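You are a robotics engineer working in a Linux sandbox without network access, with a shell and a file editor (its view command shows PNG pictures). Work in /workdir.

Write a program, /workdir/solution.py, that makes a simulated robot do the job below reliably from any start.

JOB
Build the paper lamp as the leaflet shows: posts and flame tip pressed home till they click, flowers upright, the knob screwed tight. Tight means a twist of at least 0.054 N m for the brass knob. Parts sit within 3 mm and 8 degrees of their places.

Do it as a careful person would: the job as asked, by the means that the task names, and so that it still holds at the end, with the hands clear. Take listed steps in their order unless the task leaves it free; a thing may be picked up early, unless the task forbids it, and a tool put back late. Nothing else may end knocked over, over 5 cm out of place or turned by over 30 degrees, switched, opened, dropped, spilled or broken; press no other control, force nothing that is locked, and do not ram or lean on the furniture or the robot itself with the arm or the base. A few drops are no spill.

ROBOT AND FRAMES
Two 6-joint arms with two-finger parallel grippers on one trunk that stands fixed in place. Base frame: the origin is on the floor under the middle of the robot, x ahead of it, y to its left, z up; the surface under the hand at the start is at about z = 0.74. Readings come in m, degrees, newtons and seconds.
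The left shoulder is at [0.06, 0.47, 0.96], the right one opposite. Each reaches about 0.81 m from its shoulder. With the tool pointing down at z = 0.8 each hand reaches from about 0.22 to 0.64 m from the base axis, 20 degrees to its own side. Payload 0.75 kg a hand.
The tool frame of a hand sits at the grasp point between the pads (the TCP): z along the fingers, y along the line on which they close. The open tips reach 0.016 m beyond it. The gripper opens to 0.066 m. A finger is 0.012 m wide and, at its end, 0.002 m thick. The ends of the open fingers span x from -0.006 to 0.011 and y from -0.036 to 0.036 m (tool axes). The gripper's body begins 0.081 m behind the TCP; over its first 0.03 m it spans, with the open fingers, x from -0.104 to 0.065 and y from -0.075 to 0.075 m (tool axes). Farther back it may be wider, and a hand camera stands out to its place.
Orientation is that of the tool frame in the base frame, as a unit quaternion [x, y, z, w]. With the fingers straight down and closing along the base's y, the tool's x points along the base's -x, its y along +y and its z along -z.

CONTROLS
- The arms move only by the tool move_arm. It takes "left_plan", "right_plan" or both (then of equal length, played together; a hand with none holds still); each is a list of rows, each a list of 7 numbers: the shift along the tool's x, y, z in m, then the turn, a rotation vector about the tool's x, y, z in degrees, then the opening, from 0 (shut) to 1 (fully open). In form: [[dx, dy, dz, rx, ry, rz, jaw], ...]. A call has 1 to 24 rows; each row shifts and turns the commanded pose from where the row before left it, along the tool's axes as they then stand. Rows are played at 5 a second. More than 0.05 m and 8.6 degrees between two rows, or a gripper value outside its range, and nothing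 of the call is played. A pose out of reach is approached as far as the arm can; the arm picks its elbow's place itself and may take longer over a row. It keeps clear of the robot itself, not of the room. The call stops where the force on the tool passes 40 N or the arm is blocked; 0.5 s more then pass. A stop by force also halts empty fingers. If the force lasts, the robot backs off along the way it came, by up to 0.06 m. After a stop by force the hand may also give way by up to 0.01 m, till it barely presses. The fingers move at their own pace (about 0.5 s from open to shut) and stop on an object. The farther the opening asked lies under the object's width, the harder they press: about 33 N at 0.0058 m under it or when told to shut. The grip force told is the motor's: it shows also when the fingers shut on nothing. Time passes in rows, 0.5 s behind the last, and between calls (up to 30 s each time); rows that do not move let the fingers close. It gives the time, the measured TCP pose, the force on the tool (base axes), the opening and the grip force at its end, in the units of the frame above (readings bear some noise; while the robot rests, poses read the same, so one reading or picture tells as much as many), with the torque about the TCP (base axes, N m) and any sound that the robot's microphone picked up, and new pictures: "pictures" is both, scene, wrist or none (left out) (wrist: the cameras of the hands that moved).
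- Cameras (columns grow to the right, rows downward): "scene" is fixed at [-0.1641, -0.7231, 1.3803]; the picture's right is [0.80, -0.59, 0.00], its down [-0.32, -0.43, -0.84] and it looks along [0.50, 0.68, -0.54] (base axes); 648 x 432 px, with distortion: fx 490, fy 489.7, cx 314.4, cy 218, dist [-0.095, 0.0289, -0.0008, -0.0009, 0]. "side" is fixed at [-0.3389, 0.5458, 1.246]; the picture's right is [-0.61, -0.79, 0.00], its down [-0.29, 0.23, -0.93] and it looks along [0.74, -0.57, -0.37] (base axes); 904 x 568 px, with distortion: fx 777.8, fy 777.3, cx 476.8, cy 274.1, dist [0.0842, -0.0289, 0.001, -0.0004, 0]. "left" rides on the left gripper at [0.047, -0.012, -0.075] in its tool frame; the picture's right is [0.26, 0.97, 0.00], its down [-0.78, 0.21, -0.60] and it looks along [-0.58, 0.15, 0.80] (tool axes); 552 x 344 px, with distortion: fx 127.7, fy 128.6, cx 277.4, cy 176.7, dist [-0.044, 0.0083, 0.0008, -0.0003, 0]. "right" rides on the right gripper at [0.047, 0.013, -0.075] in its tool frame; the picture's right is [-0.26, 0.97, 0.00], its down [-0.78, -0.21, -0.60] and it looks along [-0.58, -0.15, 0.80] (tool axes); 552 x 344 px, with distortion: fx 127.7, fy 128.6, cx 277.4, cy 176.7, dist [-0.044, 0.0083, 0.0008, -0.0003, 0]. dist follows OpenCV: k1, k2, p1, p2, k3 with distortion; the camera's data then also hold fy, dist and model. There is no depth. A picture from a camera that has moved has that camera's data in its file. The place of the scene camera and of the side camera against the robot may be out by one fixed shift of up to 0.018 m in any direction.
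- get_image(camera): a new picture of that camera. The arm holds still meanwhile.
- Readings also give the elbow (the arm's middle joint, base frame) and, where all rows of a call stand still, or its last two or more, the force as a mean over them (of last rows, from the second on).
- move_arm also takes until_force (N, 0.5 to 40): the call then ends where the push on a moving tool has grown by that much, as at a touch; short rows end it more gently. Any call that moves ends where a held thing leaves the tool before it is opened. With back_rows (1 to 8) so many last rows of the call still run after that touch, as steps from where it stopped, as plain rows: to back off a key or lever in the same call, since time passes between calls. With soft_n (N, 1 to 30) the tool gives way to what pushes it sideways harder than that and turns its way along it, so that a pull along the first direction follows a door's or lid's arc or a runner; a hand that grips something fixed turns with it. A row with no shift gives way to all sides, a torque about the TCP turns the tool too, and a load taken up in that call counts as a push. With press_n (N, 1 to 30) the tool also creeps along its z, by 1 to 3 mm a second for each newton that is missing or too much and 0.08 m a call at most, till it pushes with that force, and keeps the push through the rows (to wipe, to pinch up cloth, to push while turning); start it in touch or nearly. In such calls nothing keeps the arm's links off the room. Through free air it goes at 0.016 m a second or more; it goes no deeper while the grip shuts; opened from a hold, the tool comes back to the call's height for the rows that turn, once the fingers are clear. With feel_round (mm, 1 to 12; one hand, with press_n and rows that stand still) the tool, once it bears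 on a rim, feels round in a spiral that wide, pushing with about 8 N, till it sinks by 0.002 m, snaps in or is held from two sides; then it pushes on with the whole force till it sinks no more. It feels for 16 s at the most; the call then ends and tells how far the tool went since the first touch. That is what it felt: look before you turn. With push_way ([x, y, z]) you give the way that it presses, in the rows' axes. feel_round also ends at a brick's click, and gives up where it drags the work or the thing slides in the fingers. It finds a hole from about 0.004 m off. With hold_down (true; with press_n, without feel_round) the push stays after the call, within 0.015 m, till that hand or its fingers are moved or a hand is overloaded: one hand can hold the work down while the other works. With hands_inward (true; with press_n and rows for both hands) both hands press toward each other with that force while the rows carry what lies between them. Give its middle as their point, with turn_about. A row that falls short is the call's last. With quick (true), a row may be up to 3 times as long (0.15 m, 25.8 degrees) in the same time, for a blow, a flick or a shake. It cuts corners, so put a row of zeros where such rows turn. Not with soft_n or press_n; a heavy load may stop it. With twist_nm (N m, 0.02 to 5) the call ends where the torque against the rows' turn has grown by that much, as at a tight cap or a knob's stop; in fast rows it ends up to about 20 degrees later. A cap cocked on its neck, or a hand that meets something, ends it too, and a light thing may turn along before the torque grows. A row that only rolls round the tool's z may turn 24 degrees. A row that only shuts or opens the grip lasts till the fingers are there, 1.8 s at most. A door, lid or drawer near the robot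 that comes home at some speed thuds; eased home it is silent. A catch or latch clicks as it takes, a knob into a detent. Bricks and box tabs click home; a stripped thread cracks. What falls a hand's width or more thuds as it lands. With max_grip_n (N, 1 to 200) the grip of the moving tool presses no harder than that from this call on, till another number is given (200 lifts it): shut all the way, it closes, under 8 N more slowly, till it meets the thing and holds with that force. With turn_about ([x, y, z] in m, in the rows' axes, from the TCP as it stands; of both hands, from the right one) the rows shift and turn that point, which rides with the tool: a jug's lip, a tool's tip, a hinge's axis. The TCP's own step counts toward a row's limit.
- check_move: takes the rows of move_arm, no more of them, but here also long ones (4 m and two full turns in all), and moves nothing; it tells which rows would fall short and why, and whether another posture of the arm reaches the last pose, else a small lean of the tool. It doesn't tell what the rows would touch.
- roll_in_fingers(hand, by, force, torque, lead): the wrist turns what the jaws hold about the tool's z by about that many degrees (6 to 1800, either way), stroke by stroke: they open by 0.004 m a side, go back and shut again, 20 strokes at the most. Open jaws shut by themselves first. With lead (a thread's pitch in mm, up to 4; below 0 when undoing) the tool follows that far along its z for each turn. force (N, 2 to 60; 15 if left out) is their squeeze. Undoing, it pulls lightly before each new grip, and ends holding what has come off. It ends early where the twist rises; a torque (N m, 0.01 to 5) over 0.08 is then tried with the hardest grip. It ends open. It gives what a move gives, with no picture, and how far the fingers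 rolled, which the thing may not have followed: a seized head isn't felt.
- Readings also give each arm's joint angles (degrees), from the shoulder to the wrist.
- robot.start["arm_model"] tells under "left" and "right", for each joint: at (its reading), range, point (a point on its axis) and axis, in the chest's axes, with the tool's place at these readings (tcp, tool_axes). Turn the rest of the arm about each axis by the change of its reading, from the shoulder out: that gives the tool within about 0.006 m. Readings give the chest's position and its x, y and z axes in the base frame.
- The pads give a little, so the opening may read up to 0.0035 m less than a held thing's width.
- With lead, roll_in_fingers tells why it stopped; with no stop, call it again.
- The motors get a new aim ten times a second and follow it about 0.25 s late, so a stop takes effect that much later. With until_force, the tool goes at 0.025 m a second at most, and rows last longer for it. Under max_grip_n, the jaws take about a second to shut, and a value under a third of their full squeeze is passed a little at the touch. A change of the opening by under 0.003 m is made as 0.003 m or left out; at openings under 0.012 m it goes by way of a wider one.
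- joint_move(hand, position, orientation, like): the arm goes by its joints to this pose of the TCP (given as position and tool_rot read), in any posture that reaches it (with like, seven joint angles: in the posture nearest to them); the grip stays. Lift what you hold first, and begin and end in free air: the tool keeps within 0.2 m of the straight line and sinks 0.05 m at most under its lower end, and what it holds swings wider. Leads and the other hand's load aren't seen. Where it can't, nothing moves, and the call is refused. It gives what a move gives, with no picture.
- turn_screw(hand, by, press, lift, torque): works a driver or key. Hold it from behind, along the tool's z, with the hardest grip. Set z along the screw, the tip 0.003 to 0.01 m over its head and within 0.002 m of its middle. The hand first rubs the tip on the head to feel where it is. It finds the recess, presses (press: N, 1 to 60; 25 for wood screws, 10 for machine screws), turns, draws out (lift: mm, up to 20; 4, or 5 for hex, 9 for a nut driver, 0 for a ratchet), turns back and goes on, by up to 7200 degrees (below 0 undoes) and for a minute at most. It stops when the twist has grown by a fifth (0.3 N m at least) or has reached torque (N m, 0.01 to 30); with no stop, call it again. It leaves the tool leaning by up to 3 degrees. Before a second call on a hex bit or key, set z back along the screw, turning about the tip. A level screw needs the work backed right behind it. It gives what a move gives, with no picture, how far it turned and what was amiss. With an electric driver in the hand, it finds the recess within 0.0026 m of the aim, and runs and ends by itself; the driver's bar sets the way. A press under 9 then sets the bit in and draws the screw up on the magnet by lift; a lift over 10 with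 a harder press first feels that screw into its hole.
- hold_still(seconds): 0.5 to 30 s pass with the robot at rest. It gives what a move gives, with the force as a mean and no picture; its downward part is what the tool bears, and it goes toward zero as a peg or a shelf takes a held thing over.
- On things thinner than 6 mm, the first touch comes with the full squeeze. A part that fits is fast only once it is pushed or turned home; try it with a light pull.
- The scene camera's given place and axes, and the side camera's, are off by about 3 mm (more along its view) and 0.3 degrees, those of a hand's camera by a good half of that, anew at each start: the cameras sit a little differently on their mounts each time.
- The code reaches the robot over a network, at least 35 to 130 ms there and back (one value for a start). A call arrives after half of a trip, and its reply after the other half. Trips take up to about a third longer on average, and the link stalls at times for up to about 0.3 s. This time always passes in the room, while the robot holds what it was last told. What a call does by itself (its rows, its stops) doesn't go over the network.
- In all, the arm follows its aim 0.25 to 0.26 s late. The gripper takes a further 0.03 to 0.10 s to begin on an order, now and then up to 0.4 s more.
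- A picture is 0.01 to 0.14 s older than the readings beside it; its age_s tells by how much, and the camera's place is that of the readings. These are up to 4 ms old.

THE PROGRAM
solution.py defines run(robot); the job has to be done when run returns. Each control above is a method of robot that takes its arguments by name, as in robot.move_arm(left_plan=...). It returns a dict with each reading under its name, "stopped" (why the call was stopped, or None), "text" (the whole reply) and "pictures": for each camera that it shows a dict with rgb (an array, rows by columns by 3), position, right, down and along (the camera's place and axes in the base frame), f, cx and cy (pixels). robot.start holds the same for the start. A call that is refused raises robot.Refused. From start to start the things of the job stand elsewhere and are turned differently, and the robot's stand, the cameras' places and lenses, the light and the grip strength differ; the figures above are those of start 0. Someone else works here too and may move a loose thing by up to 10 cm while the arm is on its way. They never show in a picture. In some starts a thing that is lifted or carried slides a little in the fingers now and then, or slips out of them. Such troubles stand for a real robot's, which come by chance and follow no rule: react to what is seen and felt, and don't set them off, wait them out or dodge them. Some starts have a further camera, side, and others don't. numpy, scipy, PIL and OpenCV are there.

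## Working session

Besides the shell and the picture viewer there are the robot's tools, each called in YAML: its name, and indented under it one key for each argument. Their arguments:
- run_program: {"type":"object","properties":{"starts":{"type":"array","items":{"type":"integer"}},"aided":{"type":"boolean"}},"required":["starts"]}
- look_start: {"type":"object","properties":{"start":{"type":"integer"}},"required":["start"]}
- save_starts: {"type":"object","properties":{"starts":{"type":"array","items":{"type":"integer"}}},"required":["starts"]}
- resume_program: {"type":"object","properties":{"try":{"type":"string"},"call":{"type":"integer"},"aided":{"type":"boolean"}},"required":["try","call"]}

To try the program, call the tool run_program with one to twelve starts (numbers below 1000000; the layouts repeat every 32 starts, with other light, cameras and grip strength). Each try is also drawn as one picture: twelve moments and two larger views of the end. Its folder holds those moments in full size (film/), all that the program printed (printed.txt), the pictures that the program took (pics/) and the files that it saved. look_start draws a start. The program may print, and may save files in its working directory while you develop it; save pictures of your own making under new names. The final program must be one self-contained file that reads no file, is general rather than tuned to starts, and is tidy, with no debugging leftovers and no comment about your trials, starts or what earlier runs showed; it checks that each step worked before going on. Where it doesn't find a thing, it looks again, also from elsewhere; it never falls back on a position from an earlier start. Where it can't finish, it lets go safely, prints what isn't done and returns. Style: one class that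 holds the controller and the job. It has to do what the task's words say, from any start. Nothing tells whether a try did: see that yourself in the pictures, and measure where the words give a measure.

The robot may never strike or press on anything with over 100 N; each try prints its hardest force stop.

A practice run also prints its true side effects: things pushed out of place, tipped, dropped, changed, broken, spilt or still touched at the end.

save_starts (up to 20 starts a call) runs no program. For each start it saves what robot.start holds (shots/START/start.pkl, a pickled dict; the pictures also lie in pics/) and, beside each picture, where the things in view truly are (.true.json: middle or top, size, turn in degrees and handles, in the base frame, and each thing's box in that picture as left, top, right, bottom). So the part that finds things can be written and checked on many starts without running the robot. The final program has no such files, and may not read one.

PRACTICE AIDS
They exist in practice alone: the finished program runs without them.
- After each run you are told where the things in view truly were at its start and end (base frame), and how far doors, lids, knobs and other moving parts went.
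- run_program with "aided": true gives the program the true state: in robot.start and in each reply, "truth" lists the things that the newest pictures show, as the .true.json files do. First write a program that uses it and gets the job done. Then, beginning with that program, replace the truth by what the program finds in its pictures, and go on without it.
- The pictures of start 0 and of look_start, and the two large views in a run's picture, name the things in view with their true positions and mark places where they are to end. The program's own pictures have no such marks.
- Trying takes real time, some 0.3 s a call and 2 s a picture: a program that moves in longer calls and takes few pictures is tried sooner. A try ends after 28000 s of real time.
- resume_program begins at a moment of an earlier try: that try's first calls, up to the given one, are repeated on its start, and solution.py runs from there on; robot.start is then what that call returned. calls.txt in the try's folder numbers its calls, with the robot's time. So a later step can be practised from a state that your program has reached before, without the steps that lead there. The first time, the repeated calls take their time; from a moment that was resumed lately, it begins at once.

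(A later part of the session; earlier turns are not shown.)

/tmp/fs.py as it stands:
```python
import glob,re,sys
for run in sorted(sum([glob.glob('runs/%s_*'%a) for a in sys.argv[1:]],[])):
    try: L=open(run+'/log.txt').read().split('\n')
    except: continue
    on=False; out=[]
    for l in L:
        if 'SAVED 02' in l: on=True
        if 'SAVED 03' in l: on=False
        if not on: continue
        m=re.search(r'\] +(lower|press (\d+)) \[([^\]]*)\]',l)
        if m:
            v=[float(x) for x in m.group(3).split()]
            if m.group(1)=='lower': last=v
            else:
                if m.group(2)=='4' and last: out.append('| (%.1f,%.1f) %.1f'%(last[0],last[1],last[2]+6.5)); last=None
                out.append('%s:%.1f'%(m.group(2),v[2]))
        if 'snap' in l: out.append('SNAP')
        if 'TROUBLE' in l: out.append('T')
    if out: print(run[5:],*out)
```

run_program:
  starts: [38,47,48,49,50,52,54,55]

```text
start 38: the program ran to its end; ended at 1241 s after 970 calls; force stops 0; side effects: none; picture: runs/042_start38/film.png
truly, at the start (base frame, m): battery candle middle [0.429, 0.036, 0.773], turned 14.0 degrees; paper pane middle [0.585, 0.035, 0.815], turned 0.0 degrees; paper pane middle [0.585, 0.083, 0.815], turned 0.0 degrees; paper pane middle [0.585, 0.131, 0.815], turned 0.0 degrees; paper pane middle [0.585, 0.179, 0.815], turned 0.0 degrees; lattice lid middle [0.563, -0.533, 0.758], turned -95.0 degrees; flame tip middle [0.51, 0.187, 0.757], turned 49.0 degrees; grooved post middle [0.445, -0.289, 0.766], turned -144.0 degrees; grooved post middle [0.493, -0.289, 0.766], turned -144.0 degrees; grooved post middle [0.541, -0.289, 0.766], turned -144.0 degrees; grooved post middle [0.589, -0.289, 0.766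], turned -144.0 degrees; brass knob middle [0.433, 0.129, 0.759], turned -108.0 degrees; grey craft board middle [0.535, -0.1, 0.758], turned -90.0 degrees; lamp base middle [0.57, -0.1, 0.762], turned -90.0 degrees
truly, at the end (base frame, m): battery candle middle [0.487, -0.139, 0.795], turned -5.0 degrees; paper pane middle [0.484, -0.089, 0.835], turned -174.0 degrees; paper pane middle [0.538, -0.133, 0.835], turned -84.0 degrees; paper pane middle [0.493, -0.189, 0.835], turned -174.0 degrees; paper pane middle [0.439, -0.143, 0.835], turned -84.0 degrees; lattice lid middle [0.488, -0.139, 0.912], turned -175.0 degrees; flame tip middle [0.487, -0.139, 0.83], turned -136.0 degrees; grooved post middle [0.443, -0.193, 0.834], turned 97.0 degrees; grooved post middle [0.533, -0.084, 0.834], turned 8.0 degrees; grooved post middle [0.543, -0.183, 0.834], turned 97.0 degrees; grooved post middle [0.433, -0.094, 0.834], turned 8.0 degrees; brass knob middle [0.488, -0.139, 0.924], turned -103.0 degrees; bunch of keys middle [0.501, 0.473, 0.743], turned -5.0 degrees; wind-up radio crank middle [0.599, 0.463, 0.839], turned to -0.0 degrees (shut 0.0, open 360.0); wind-up radio mode switch middle [0.567, 0.48, 0.771], slid to 0.0 (shut 0.0, open 0.016)
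truly, parts that move: right pencil drawer slides from 0 (shut) to 300 (open) mm: 0 at the start, 0 to 0 on the way, 0 at the end; spares drawer slides from 0 (shut) to 95 (open) mm: 0 at the start, 0 to 0 on the way, 0 at the end; top desk drawer slides from 0 (shut) to 364 (open) mm: 0 at the start, 0 to 0 on the way, 0 at the end; calculator plus button slides from 0 (shut) to 2 (open) mm: -0 at the start, -0 to -0 on the way, -0 at the end; calculator clear button slides from 0 (shut) to 2 (open) mm: -0 at the start, -0 to -0 on the way, -0 at the end; calculator zero button slides from 0 (shut) to 2 (open) mm: -0 at the start, -0 to -0 on the way, -0 at the end; calculator equals button slides from 0 (shut) to 2 (open) mm: -0 at the start, -0 to -0 on the way, -0 at the end; wind-up radio mode switch slides from 0 (shut) to 16 (open) mm: 0 at the start, 0 to 0 on the way, 0 at the end
The knob is tight, with about 0.19 N m.

start 47: the program ran to its end; ended at 1131 s after 856 calls; force stops 0; side effects: none; picture: runs/042_start47/film.png
truly, at the start (base frame, m): battery candle middle [0.316, -0.136, 0.773], turned -136.0 degrees; paper pane middle [0.485, 0.035, 0.815], turned 0.0 degrees; paper pane middle [0.485, 0.083, 0.815], turned 0.0 degrees; paper pane middle [0.485, 0.131, 0.815], turned 0.0 degrees; paper pane middle [0.485, 0.179, 0.815], turned 0.0 degrees; lattice lid middle [0.474, -0.522, 0.758], turned 67.0 degrees; flame tip middle [0.325, -0.026, 0.757], turned -88.0 degrees; grooved post middle [0.345, -0.289, 0.766], turned -149.0 degrees; grooved post middle [0.393, -0.289, 0.766], turned -149.0 degrees; grooved post middle [0.441, -0.289, 0.766], turned -149.0 degrees; grooved post middle [0.489, -0.289, 0.766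], turned -149.0 degrees; brass knob middle [0.406, 0.0, 0.759], turned 117.0 degrees; grey craft board middle [0.435, -0.1, 0.758], turned -90.0 degrees; lamp base middle [0.47, -0.1, 0.762], turned -90.0 degrees; calculator clear button middle [0.591, 0.09, 0.756], slid to -0.0 (shut 0.0, open 0.002); calculator zero button middle [0.591, 0.063, 0.756], slid to -0.0 (shut 0.0, open 0.002)
truly, at the end (base frame, m): battery candle middle [0.475, -0.111, 0.795], turned -103.0 degrees; paper pane middle [0.481, -0.062, 0.835], turned 172.0 degrees; paper pane middle [0.525, -0.118, 0.835], turned -97.0 degrees; paper pane middle [0.468, -0.162, 0.835], turned 173.0 degrees; paper pane middle [0.426, -0.105, 0.835], turned -97.0 degrees; lattice lid middle [0.475, -0.112, 0.912], turned -8.0 degrees; flame tip middle [0.475, -0.111, 0.83], turned 169.0 degrees; grooved post middle [0.419, -0.155, 0.834], turned 84.0 degrees; grooved post middle [0.531, -0.068, 0.834], turned 85.0 degrees; grooved post middle [0.432, -0.056, 0.834], turned -5.0 degrees; grooved post middle [0.518, -0.167, 0.834], turned 85.0 degrees; brass knob middle [0.475, -0.112, 0.924], turned 109.0 degrees; wind-up radio crank middle [0.51, 0.445, 0.839], turned to -0.0 degrees (shut 0.0, open 360.0); wind-up radio middle [0.503, 0.477, 0.782], turned -76.0 degrees; washers drawer middle [0.431, -0.804, 1.083], slid to 0.0 (shut 0.0, open 0.095); spares drawer middle [0.431, -0.804, 1.024], slid to 0.0 (shut 0.0, open 0.095)
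truly, parts that move: calculator clear button slides from 0 (shut) to 2 (open) mm: -0 at the start, -0 to -0 on the way, -0 at the end; calculator zero button slides from 0 (shut) to 2 (open) mm: -0 at the start, -0 to -0 on the way, -0 at the end; wind-up radio crank turns from 0 (shut) to 360 (open) degrees: -0 at the start, -0 to -0 on the way, -0 at the end; calculator plus button slides from 0 (shut) to 2 (open) mm: -0 at the start, -0 to -0 on the way, -0 at the end; spares drawer slides from 0 (shut) to 95 (open) mm: 0 at the start, 0 to 0 on the way, 0 at the end; calculator equals button slides from 0 (shut) to 2 (open) mm: -0 at the start, -0 to -0 on the way, -0 at the end; washers drawer slides from 0 (shut) to 95 (open) mm: 0 at the start, 0 to 0 on the way, 0 at the end; wind-up radio mode switch slides from 0 (shut) to 16 (open) mm: 0 at the start, 0 to 0 on the way, 0 at the end
The knob is tight, with about 0.18 N m.

start 48: the program ran to its end; ended at 1177 s after 882 calls; force stops 0; side effects: none; picture: runs/042_start48/film.png
truly, at the start (base frame, m): battery candle middle [0.251, -0.004, 0.769], turned 154.0 degrees; paper pane middle [0.435, 0.185, 0.815], turned 0.0 degrees; paper pane middle [0.435, 0.233, 0.815], turned 0.0 degrees; paper pane middle [0.435, 0.281, 0.815], turned 0.0 degrees; paper pane middle [0.435, 0.329, 0.815], turned 0.0 degrees; lattice lid middle [0.411, -0.391, 0.758], turned 172.0 degrees; flame tip middle [0.31, 0.274, 0.757], turned -34.0 degrees; grooved post middle [0.295, -0.139, 0.766], turned -147.0 degrees; grooved post middle [0.343, -0.139, 0.766], turned -147.0 degrees; grooved post middle [0.391, -0.139, 0.766], turned -147.0 degrees; grooved post middle [0.439, -0.139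, 0.766], turned -147.0 degrees; brass knob middle [0.284, 0.128, 0.759], turned -105.0 degrees; lamp base middle [0.42, 0.05, 0.762], turned -90.0 degrees; grey craft board middle [0.385, 0.05, 0.758], turned -90.0 degrees; five hundred yen coin middle [0.555, 0.331, 0.745], turned 0.0 degrees; fifty yen coin middle [0.561, 0.362, 0.745], turned 141.0 degrees
truly, at the end (base frame, m): battery candle middle [0.421, 0.049, 0.795], turned 73.0 degrees; paper pane middle [0.422, 0.099, 0.835], turned -1.0 degrees; paper pane middle [0.471, 0.047, 0.835], turned -91.0 degrees; paper pane middle [0.421, -0.001, 0.835], turned -1.0 degrees; paper pane middle [0.371, 0.049, 0.835], turned -91.0 degrees; lattice lid middle [0.421, 0.048, 0.912], turned -1.0 degrees; flame tip middle [0.421, 0.049, 0.83], turned -122.0 degrees; grooved post middle [0.471, 0.098, 0.834], turned 92.0 degrees; grooved post middle [0.47, -0.002, 0.834], turned 92.0 degrees; grooved post middle [0.37, -0.001, 0.834], turned 2.0 degrees; grooved post middle [0.371, 0.099, 0.834], turned -180.0 degrees; brass knob middle [0.421, 0.048, 0.924], turned -87.0 degrees; washers drawer middle [0.381, -0.654, 1.083], slid to 0.0 (shut 0.0, open 0.095); spares drawer middle [0.381, -0.654, 1.024], slid to 0.0 (shut 0.0, open 0.095); cells drawer middle [0.381, -0.654, 1.142], slid to -0.0 (shut 0.0, open 0.095); fuses drawer middle [0.51, -0.654, 1.083], slid to 0.0 (shut 0.0, open 0.095)
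truly, parts that move: calculator plus button slides from 0 (shut) to 2 (open) mm: -0 at the start, -0 to -0 on the way, -0 at the end; wind-up radio crank turns from 0 (shut) to 360 (open) degrees: -0 at the start, -0 to -0 on the way, -0 at the end; top desk drawer slides from 0 (shut) to 364 (open) mm: 0 at the start, 0 to 0 on the way, 0 at the end; calculator equals button slides from 0 (shut) to 2 (open) mm: -0 at the start, -0 to -0 on the way, -0 at the end; washers drawer slides from 0 (shut) to 95 (open) mm: 0 at the start, 0 to 0 on the way, 0 at the end; spares drawer slides from 0 (shut) to 95 (open) mm: 0 at the start, 0 to 0 on the way, 0 at the end; cells drawer slides from 0 (shut) to 95 (open) mm: -0 at the start, -0 to -0 on the way, -0 at the end; fuses drawer slides from 0 (shut) to 95 (open) mm: 0 at the start, 0 to 0 on the way, 0 at the end
Trouble: a pose is out of reach.
The knob is tight, with about 0.12 N m.

start 49: the program ran to its end; ended at 1239 s after 979 calls; force stops 0; side effects: none; picture: runs/042_start49/film.png
truly, at the start (base frame, m): battery candle middle [0.348, -0.025, 0.769], turned -63.0 degrees; paper pane middle [0.535, 0.085, 0.815], turned 0.0 degrees; paper pane middle [0.535, 0.133, 0.815], turned 0.0 degrees; paper pane middle [0.535, 0.181, 0.815], turned 0.0 degrees; paper pane middle [0.535, 0.229, 0.815], turned 0.0 degrees; lattice lid middle [0.471, -0.461, 0.758], turned 133.0 degrees; flame tip middle [0.446, 0.305, 0.757], turned 132.0 degrees; grooved post middle [0.395, -0.239, 0.766], turned -145.0 degrees; grooved post middle [0.443, -0.239, 0.766], turned -145.0 degrees; grooved post middle [0.491, -0.239, 0.766], turned -145.0 degrees; grooved post middle [0.539, -0.239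, 0.766], turned -145.0 degrees; brass knob middle [0.421, 0.047, 0.759], turned -150.0 degrees; lamp base middle [0.52, -0.05, 0.762], turned -90.0 degrees; grey craft board middle [0.485, -0.05, 0.758], turned -90.0 degrees; wind-up radio crank middle [0.559, 0.534, 0.839], turned to -0.0 degrees (shut 0.0, open 360.0); five hundred yen coin middle [0.655, 0.231, 0.745], turned 0.0 degrees
truly, at the end (base frame, m): battery candle middle [0.433, -0.019, 0.795], turned -146.0 degrees; paper pane middle [0.442, 0.031, 0.835], turned -11.0 degrees; paper pane middle [0.483, -0.028, 0.835], turned -101.0 degrees; paper pane middle [0.424, -0.068, 0.835], turned 169.0 degrees; paper pane middle [0.384, -0.009, 0.835], turned -101.0 degrees; lattice lid middle [0.433, -0.019, 0.912], turned 79.0 degrees; flame tip middle [0.433, -0.019, 0.83], turned -173.0 degrees; grooved post middle [0.375, -0.059, 0.834], turned -9.0 degrees; grooved post middle [0.492, 0.021, 0.834], turned 81.0 degrees; grooved post middle [0.473, -0.077, 0.834], turned 80.0 degrees; grooved post middle [0.393, 0.04, 0.834], turned -8.0 degrees; brass knob middle [0.433, -0.019, 0.924], turned 18.0 degrees; bunch of keys middle [0.43, 0.554, 0.743], turned 13.0 degrees; wind-up radio crank middle [0.559, 0.534, 0.839], turned to -0.0 degrees (shut 0.0, open 360.0); washers drawer middle [0.481, -0.754, 1.083], slid to 0.0 (shut 0.0, open 0.095); spares drawer middle [0.481, -0.754, 1.024], slid to 0.0 (shut 0.0, open 0.095)
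truly, parts that move: wind-up radio crank turns from 0 (shut) to 360 (open) degrees: -0 at the start, -0 to -0 on the way, -0 at the end; calculator plus button slides from 0 (shut) to 2 (open) mm: -0 at the start, -0 to -0 on the way, -0 at the end; cash box middle dial turns from 0 (shut) to 324 (open) degrees: 0 at the start, 0 to 0 on the way, 0 at the end; spares drawer slides from 0 (shut) to 95 (open) mm: 0 at the start, 0 to 0 on the way, 0 at the end; calculator equals button slides from 0 (shut) to 2 (open) mm: -0 at the start, -0 to -0 on the way, -0 at the end; washers drawer slides from 0 (shut) to 95 (open) mm: 0 at the start, 0 to 0 on the way, 0 at the end; calculator zero button slides from 0 (shut) to 2 (open) mm: -0 at the start, -0 to -0 on the way, -0 at the end; calculator clear button slides from 0 (shut) to 2 (open) mm: -0 at the start, -0 to -0 on the way, -0 at the end
The knob is tight, with about 0.15 N m.

start 50: the program ran to its end; ended at 1238 s after 986 calls; force stops 0; side effects: none; picture: runs/042_start50/film.png
truly, at the start (base frame, m): battery candle middle [0.351, -0.006, 0.773], turned -14.0 degrees; paper pane middle [0.485, 0.085, 0.815], turned 0.0 degrees; paper pane middle [0.485, 0.133, 0.815], turned 0.0 degrees; paper pane middle [0.485, 0.181, 0.815], turned 0.0 degrees; paper pane middle [0.485, 0.229, 0.815], turned 0.0 degrees; lattice lid middle [0.478, -0.449, 0.758], turned -14.0 degrees; flame tip middle [0.297, -0.007, 0.748], turned -141.0 degrees; grooved post middle [0.345, -0.239, 0.766], turned -149.0 degrees; grooved post middle [0.393, -0.239, 0.766], turned -149.0 degrees; grooved post middle [0.441, -0.239, 0.766], turned -149.0 degrees; grooved post middle [0.489, -0.239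, 0.766], turned -149.0 degrees; brass knob middle [0.395, 0.213, 0.759], turned -124.0 degrees; grey craft board middle [0.435, -0.05, 0.758], turned -90.0 degrees; lamp base middle [0.47, -0.05, 0.762], turned -90.0 degrees; calculator zero button middle [0.591, 0.114, 0.756], slid to -0.0 (shut 0.0, open 0.002); calculator clear button middle [0.591, 0.141, 0.756], slid to -0.0 (shut 0.0, open 0.002)
truly, at the end (base frame, m): battery candle middle [0.471, -0.051, 0.795], turned -95.0 degrees; paper pane middle [0.471, -0.001, 0.835], turned -1.0 degrees; paper pane middle [0.52, -0.052, 0.835], turned -91.0 degrees; paper pane middle [0.469, -0.102, 0.835], turned 179.0 degrees; paper pane middle [0.421, -0.05, 0.835], turned -91.0 degrees; lattice lid middle [0.47, -0.051, 0.912], turned -2.0 degrees; flame tip middle [0.471, -0.051, 0.83], turned -46.0 degrees; grooved post middle [0.42, -0.1, 0.834], turned 90.0 degrees; grooved post middle [0.521, -0.002, 0.834], turned 91.0 degrees; grooved post middle [0.52, -0.102, 0.834], turned 91.0 degrees; grooved post middle [0.421, 0.0, 0.834], turned 1.0 degrees; brass knob middle [0.47, -0.051, 0.924], turned 133.0 degrees; wind-up radio crank middle [0.515, 0.488, 0.839], turned to -0.0 degrees (shut 0.0, open 360.0); wind-up radio mode switch middle [0.479, 0.492, 0.771], slid to 0.0 (shut 0.0, open 0.016); washers drawer middle [0.431, -0.754, 1.083], slid to 0.0 (shut 0.0, open 0.095); spares drawer middle [0.431, -0.754, 1.024], slid to 0.0 (shut 0.0, open 0.095)
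truly, parts that move: calculator zero button slides from 0 (shut) to 2 (open) mm: -0 at the start, -0 to -0 on the way, -0 at the end; calculator clear button slides from 0 (shut) to 2 (open) mm: -0 at the start, -0 to -0 on the way, -0 at the end; wind-up radio crank turns from 0 (shut) to 360 (open) degrees: -0 at the start, -0 to -0 on the way, -0 at the end; calculator plus button slides from 0 (shut) to 2 (open) mm: -0 at the start, -0 to -0 on the way, -0 at the end; spares drawer slides from 0 (shut) to 95 (open) mm: 0 at the start, 0 to 0 on the way, 0 at the end; calculator equals button slides from 0 (shut) to 2 (open) mm: -0 at the start, -0 to -0 on the way, -0 at the end; wind-up radio mode switch slides from 0 (shut) to 16 (open) mm: 0 at the start, 0 to 0 on the way, 0 at the end; washers drawer slides from 0 (shut) to 95 (open) mm: 0 at the start, 0 to 0 on the way, 0 at the end
The knob is tight, with about 0.23 N m.

start 52: the program ran to its end; ended at 1164 s after 917 calls; force stops 0; side effects: none; picture: runs/042_start52/film.png
truly, at the start (base frame, m): battery candle middle [0.399, 0.301, 0.773], turned -95.0 degrees; paper pane middle [0.535, 0.135, 0.815], turned 0.0 degrees; paper pane middle [0.535, 0.183, 0.815], turned 0.0 degrees; paper pane middle [0.535, 0.231, 0.815], turned 0.0 degrees; paper pane middle [0.535, 0.279, 0.815], turned 0.0 degrees; lattice lid middle [0.431, -0.423, 0.758], turned -83.0 degrees; flame tip middle [0.345, 0.239, 0.749], turned -109.0 degrees; grooved post middle [0.395, -0.189, 0.766], turned -143.0 degrees; grooved post middle [0.443, -0.189, 0.766], turned -143.0 degrees; grooved post middle [0.491, -0.189, 0.766], turned -143.0 degrees; grooved post middle [0.539, -0.189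, 0.766], turned -143.0 degrees; brass knob middle [0.522, 0.35, 0.759], turned 66.0 degrees; lamp base middle [0.52, 0.0, 0.762], turned -90.0 degrees; grey craft board middle [0.485, 0.0, 0.758], turned -90.0 degrees; right pencil drawer middle [0.542, -0.088, 0.652], slid to 0.0 (shut 0.0, open 0.3); calculator plus button middle [0.641, 0.11, 0.756], slid to -0.0 (shut 0.0, open 0.002)
truly, at the end (base frame, m): battery candle middle [0.439, -0.01, 0.795], turned -22.0 degrees; paper pane middle [0.447, 0.039, 0.835], turned -8.0 degrees; paper pane middle [0.489, -0.017, 0.835], turned -98.0 degrees; paper pane middle [0.432, -0.06, 0.835], turned 172.0 degrees; paper pane middle [0.39, -0.003, 0.835], turned -98.0 degrees; lattice lid middle [0.439, -0.011, 0.912], turned -99.0 degrees; flame tip middle [0.439, -0.01, 0.83], turned -173.0 degrees; grooved post middle [0.383, -0.053, 0.834], turned -6.0 degrees; grooved post middle [0.496, 0.032, 0.834], turned 82.0 degrees; grooved post middle [0.482, -0.067, 0.834], turned 82.0 degrees; grooved post middle [0.397, 0.046, 0.834], turned -8.0 degrees; brass knob middle [0.439, -0.011, 0.924], turned -4.0 degrees; washers drawer middle [0.481, -0.704, 1.083], slid to 0.0 (shut 0.0, open 0.095); spares drawer middle [0.481, -0.704, 1.024], slid to 0.0 (shut 0.0, open 0.095); cells drawer middle [0.481, -0.704, 1.142], slid to -0.0 (shut 0.0, open 0.095); bunch of keys middle [0.449, 0.597, 0.743], turned 10.0 degrees
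truly, parts that move: right pencil drawer slides from 0 (shut) to 300 (open) mm: 0 at the start, 0 to 0 on the way, 0 at the end; calculator plus button slides from 0 (shut) to 2 (open) mm: -0 at the start, -0 to -0 on the way, -0 at the end; spares drawer slides from 0 (shut) to 95 (open) mm: 0 at the start, 0 to 0 on the way, 0 at the end; top desk drawer slides from 0 (shut) to 364 (open) mm: 0 at the start, 0 to 0 on the way, 0 at the end; washers drawer slides from 0 (shut) to 95 (open) mm: 0 at the start, 0 to 0 on the way, 0 at the end; cells drawer slides from 0 (shut) to 95 (open) mm: -0 at the start, -0 to -0 on the way, -0 at the end; wind-up radio crank turns from 0 (shut) to 360 (open) degrees: -0 at the start, -0 to -0 on the way, -0 at the end; calculator equals button slides from 0 (shut) to 2 (open) mm: -0 at the start, -0 to -0 on the way, -0 at the end
The knob is tight, with about 0.13 N m.

start 54: the program ran to its end; ended at 1164 s after 914 calls; force stops 0; side effects: none; picture: runs/042_start54/film.png
truly, at the start (base frame, m): battery candle middle [0.389, 0.089, 0.773], turned -70.0 degrees; paper pane middle [0.535, 0.135, 0.815], turned 0.0 degrees; paper pane middle [0.535, 0.183, 0.815], turned 0.0 degrees; paper pane middle [0.535, 0.231, 0.815], turned 0.0 degrees; paper pane middle [0.535, 0.279, 0.815], turned 0.0 degrees; lattice lid middle [0.523, -0.395, 0.758], turned 53.0 degrees; flame tip middle [0.4, -0.06, 0.757], turned 51.0 degrees; grooved post middle [0.395, -0.189, 0.766], turned -147.0 degrees; grooved post middle [0.443, -0.189, 0.766], turned -147.0 degrees; grooved post middle [0.491, -0.189, 0.766], turned -147.0 degrees; grooved post middle [0.539, -0.189, 0.766], turned -147.0 degrees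; brass knob middle [0.405, 0.031, 0.759], turned 87.0 degrees; grey craft board middle [0.485, 0.0, 0.758], turned -90.0 degrees; lamp base middle [0.52, 0.0, 0.762], turned -90.0 degrees; calculator equals button middle [0.641, 0.137, 0.756], slid to -0.0 (shut 0.0, open 0.002); calculator zero button middle [0.641, 0.164, 0.756], slid to -0.0 (shut 0.0, open 0.002)
truly, at the end (base frame, m): battery candle middle [0.438, 0.005, 0.795], turned -110.0 degrees; paper pane middle [0.434, 0.055, 0.835], turned 5.0 degrees; paper pane middle [0.488, 0.009, 0.835], turned -85.0 degrees; paper pane middle [0.442, -0.045, 0.835], turned -175.0 degrees; paper pane middle [0.388, 0.001, 0.835], turned -85.0 degrees; lattice lid middle [0.438, 0.005, 0.912], turned 94.0 degrees; flame tip middle [0.438, 0.005, 0.831], turned 170.0 degrees; grooved post middle [0.392, -0.049, 0.834], turned 7.0 degrees; grooved post middle [0.483, 0.059, 0.834], turned 96.0 degrees; grooved post middle [0.492, -0.041, 0.834], turned 95.0 degrees; grooved post middle [0.384, 0.05, 0.834], turned 7.0 degrees; brass knob middle [0.438, 0.005, 0.924], turned 52.0 degrees; washers drawer middle [0.481, -0.704, 1.083], slid to 0.0 (shut 0.0, open 0.095); spares drawer middle [0.481, -0.704, 1.024], slid to 0.0 (shut 0.0, open 0.095); cells drawer middle [0.481, -0.704, 1.142], slid to -0.0 (shut 0.0, open 0.095)
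truly, parts that move: calculator equals button slides from 0 (shut) to 2 (open) mm: -0 at the start, -0 to -0 on the way, -0 at the end; calculator zero button slides from 0 (shut) to 2 (open) mm: -0 at the start, -0 to -0 on the way, -0 at the end; top desk drawer slides from 0 (shut) to 364 (open) mm: 0 at the start, 0 to 0 on the way, 0 at the end; spares drawer slides from 0 (shut) to 95 (open) mm: 0 at the start, 0 to 0 on the way, 0 at the end; calculator plus button slides from 0 (shut) to 2 (open) mm: -0 at the start, -0 to -0 on the way, -0 at the end; washers drawer slides from 0 (shut) to 95 (open) mm: 0 at the start, 0 to 0 on the way, 0 at the end; cells drawer slides from 0 (shut) to 95 (open) mm: -0 at the start, -0 to -0 on the way, -0 at the end; wind-up radio crank turns from 0 (shut) to 360 (open) degrees: -0 at the start, -0 to -0 on the way, -0 at the end
The knob is tight, with about 0.20 N m.

start 55: the program ran to its end; ended at 1175 s after 917 calls; force stops 0; side effects: none; picture: runs/042_start55/film.png
truly, at the start (base frame, m): battery candle middle [0.413, -0.021, 0.773], turned -57.0 degrees; paper pane middle [0.535, 0.085, 0.815], turned 0.0 degrees; paper pane middle [0.535, 0.133, 0.815], turned 0.0 degrees; paper pane middle [0.535, 0.181, 0.815], turned 0.0 degrees; paper pane middle [0.535, 0.229, 0.815], turned 0.0 degrees; lattice lid middle [0.529, -0.433, 0.758], turned 136.0 degrees; flame tip middle [0.391, 0.201, 0.757], turned 138.0 degrees; grooved post middle [0.395, -0.239, 0.766], turned -151.0 degrees; grooved post middle [0.443, -0.239, 0.766], turned -151.0 degrees; grooved post middle [0.491, -0.239, 0.766], turned -151.0 degrees; grooved post middle [0.539, -0.239, 0.766], turned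 -151.0 degrees; brass knob middle [0.525, 0.301, 0.759], turned 38.0 degrees; grey craft board middle [0.485, -0.05, 0.758], turned -90.0 degrees; lamp base middle [0.52, -0.05, 0.762], turned -90.0 degrees; calculator clear button middle [0.641, 0.141, 0.756], slid to -0.0 (shut 0.0, open 0.002); calculator zero button middle [0.641, 0.114, 0.756], slid to -0.0 (shut 0.0, open 0.002)
truly, at the end (base frame, m): battery candle middle [0.437, -0.061, 0.795], turned -47.0 degrees; paper pane middle [0.439, -0.011, 0.835], turned 178.0 degrees; paper pane middle [0.487, -0.062, 0.835], turned -92.0 degrees; paper pane middle [0.437, -0.111, 0.835], turned 179.0 degrees; paper pane middle [0.387, -0.059, 0.835], turned -91.0 degrees; lattice lid middle [0.437, -0.061, 0.912], turned 88.0 degrees; grooved post middle [0.386, -0.11, 0.834], turned 90.0 degrees; grooved post middle [0.488, -0.012, 0.834], turned 1.0 degrees; grooved post middle [0.486, -0.112, 0.834], turned 89.0 degrees; grooved post middle [0.389, -0.01, 0.834], turned 0.0 degrees; brass knob middle [0.437, -0.061, 0.924], turned 96.0 degrees; bunch of keys middle [0.412, 0.543, 0.743], turned -5.0 degrees; wind-up radio crank middle [0.548, 0.473, 0.839], turned to -0.0 degrees (shut 0.0, open 360.0); wind-up radio mode switch middle [0.513, 0.481, 0.771], slid to 0.0 (shut 0.0, open 0.016); spares drawer middle [0.481, -0.754, 1.024], slid to 0.0 (shut 0.0, open 0.095); wind-up radio middle [0.545, 0.506, 0.782], turned -85.0 degrees
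truly, parts that move: calculator clear button slides from 0 (shut) to 2 (open) mm: -0 at the start, -0 to -0 on the way, -0 at the end; calculator zero button slides from 0 (shut) to 2 (open) mm: -0 at the start, -0 to -0 on the way, -0 at the end; wind-up radio crank turns from 0 (shut) to 360 (open) degrees: -0 at the start, -0 to -0 on the way, -0 at the end; right pencil drawer slides from 0 (shut) to 300 (open) mm: 0 at the start, 0 to 0 on the way, 0 at the end; calculator plus button slides from 0 (shut) to 2 (open) mm: -0 at the start, -0 to -0 on the way, -0 at the end; spares drawer slides from 0 (shut) to 95 (open) mm: 0 at the start, 0 to 0 on the way, 0 at the end; calculator equals button slides from 0 (shut) to 2 (open) mm: -0 at the start, -0 to -0 on the way, -0 at the end; wind-up radio mode switch slides from 0 (shut) to 16 (open) mm: 0 at the start, 0 to 0 on the way, 0 at the end
The knob is tight, with about 0.18 N m.
```

```bash
cd /workdir && python3 /tmp/fs.py 042 2>&1 | tail -40; ls; wc -l src/*.py dev/final.py; cat build.py
```

```text
042_start38 | (-0.9,-1.7) 8.1 4:6.5 10:4.7 13:3.8 16:2.8 SNAP 19:0.4
042_start47 | (1.4,-0.3) 8.3 4:8.4 7:8.3 9:4.2 SNAP 10:0.6
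042_start48 | (0.1,0.9) 8.0 4:6.5 10:4.8 13:4.7 SNAP 16:1.0
042_start49 | (-0.0,-0.8) 7.8 4:6.7 10:6.4 13:4.5 16:4.8 SNAP 19:0.6
042_start50 | (0.6,0.4) 9.5 4:8.5 7:7.6 10:7.0 13:5.8 16:5.4 19:4.9 SNAP 22:0.4
042_start52 | (0.8,0.2) 7.9 4:7.7 7:5.7 10:4.2 13:4.0 16:4.1 SNAP 19:-0.4
042_start54 | (1.6,0.3) 8.0 4:7.5 7:7.3 9:5.3 10:4.8 13:5.2 16:3.6 19:1.1 SNAP 22:-1.5
042_start55 | (0.1,-1.5) 7.4 4:6.7 10:4.8 SNAP 13:0.4
build.py
dev
lg.sh
log.txt
mont.py
old
pics
rng.sh
runs
shots
solution.py
src
start0
sub.py
summ.py
    52 src/10_head.py
   123 src/20_geom.py
   149 src/30_camera.py
   253 src/40_shape.py
    81 src/50_parts.py
   115 src/55_find.py
    52 src/57_holds.py
   295 src/60_arm.py
   117 src/70_see.py
   372 src/80_handle.py
   437 src/82_insert.py
   216 src/85_job.py
    11 src/90_run.py
  2241 dev/final.py
  4514 total
import glob,sys,ast
src=''.join(open(f).read() for f in sorted(glob.glob('/workdir/src/*.py')))
open('/workdir/dev/core.py','w').write(src)
compile(src,'core','exec')
def strip(src):
    drop=set()
    for n in ast.walk(ast.parse(src)):
        if isinstance(n,ast.Expr) and isinstance(n.value,ast.Call) and isinstance(n.value.func,ast.Name) and n.value.func.id in ('note','checkpoint'):
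            drop|=set(range(n.lineno,n.end_lineno+1))
    out=''.join(l for k,l in enumerate(src.splitlines(True),1) if k not in drop)
    compile(out,'final','exec'); return out
open('/workdir/dev/final.py','w').write(strip(src))
if len(sys.argv)>1 and sys.argv[1]=='final': open('/workdir/solution.py','w').write(strip(src))
elif len(sys.argv)>1: open('/workdir/solution.py','w').write(src+'\n\n'+open('/workdir/dev/hooks.py').read()+'\n\n'+open(f'/workdir/dev/{sys.argv[1]}.py').read())
```

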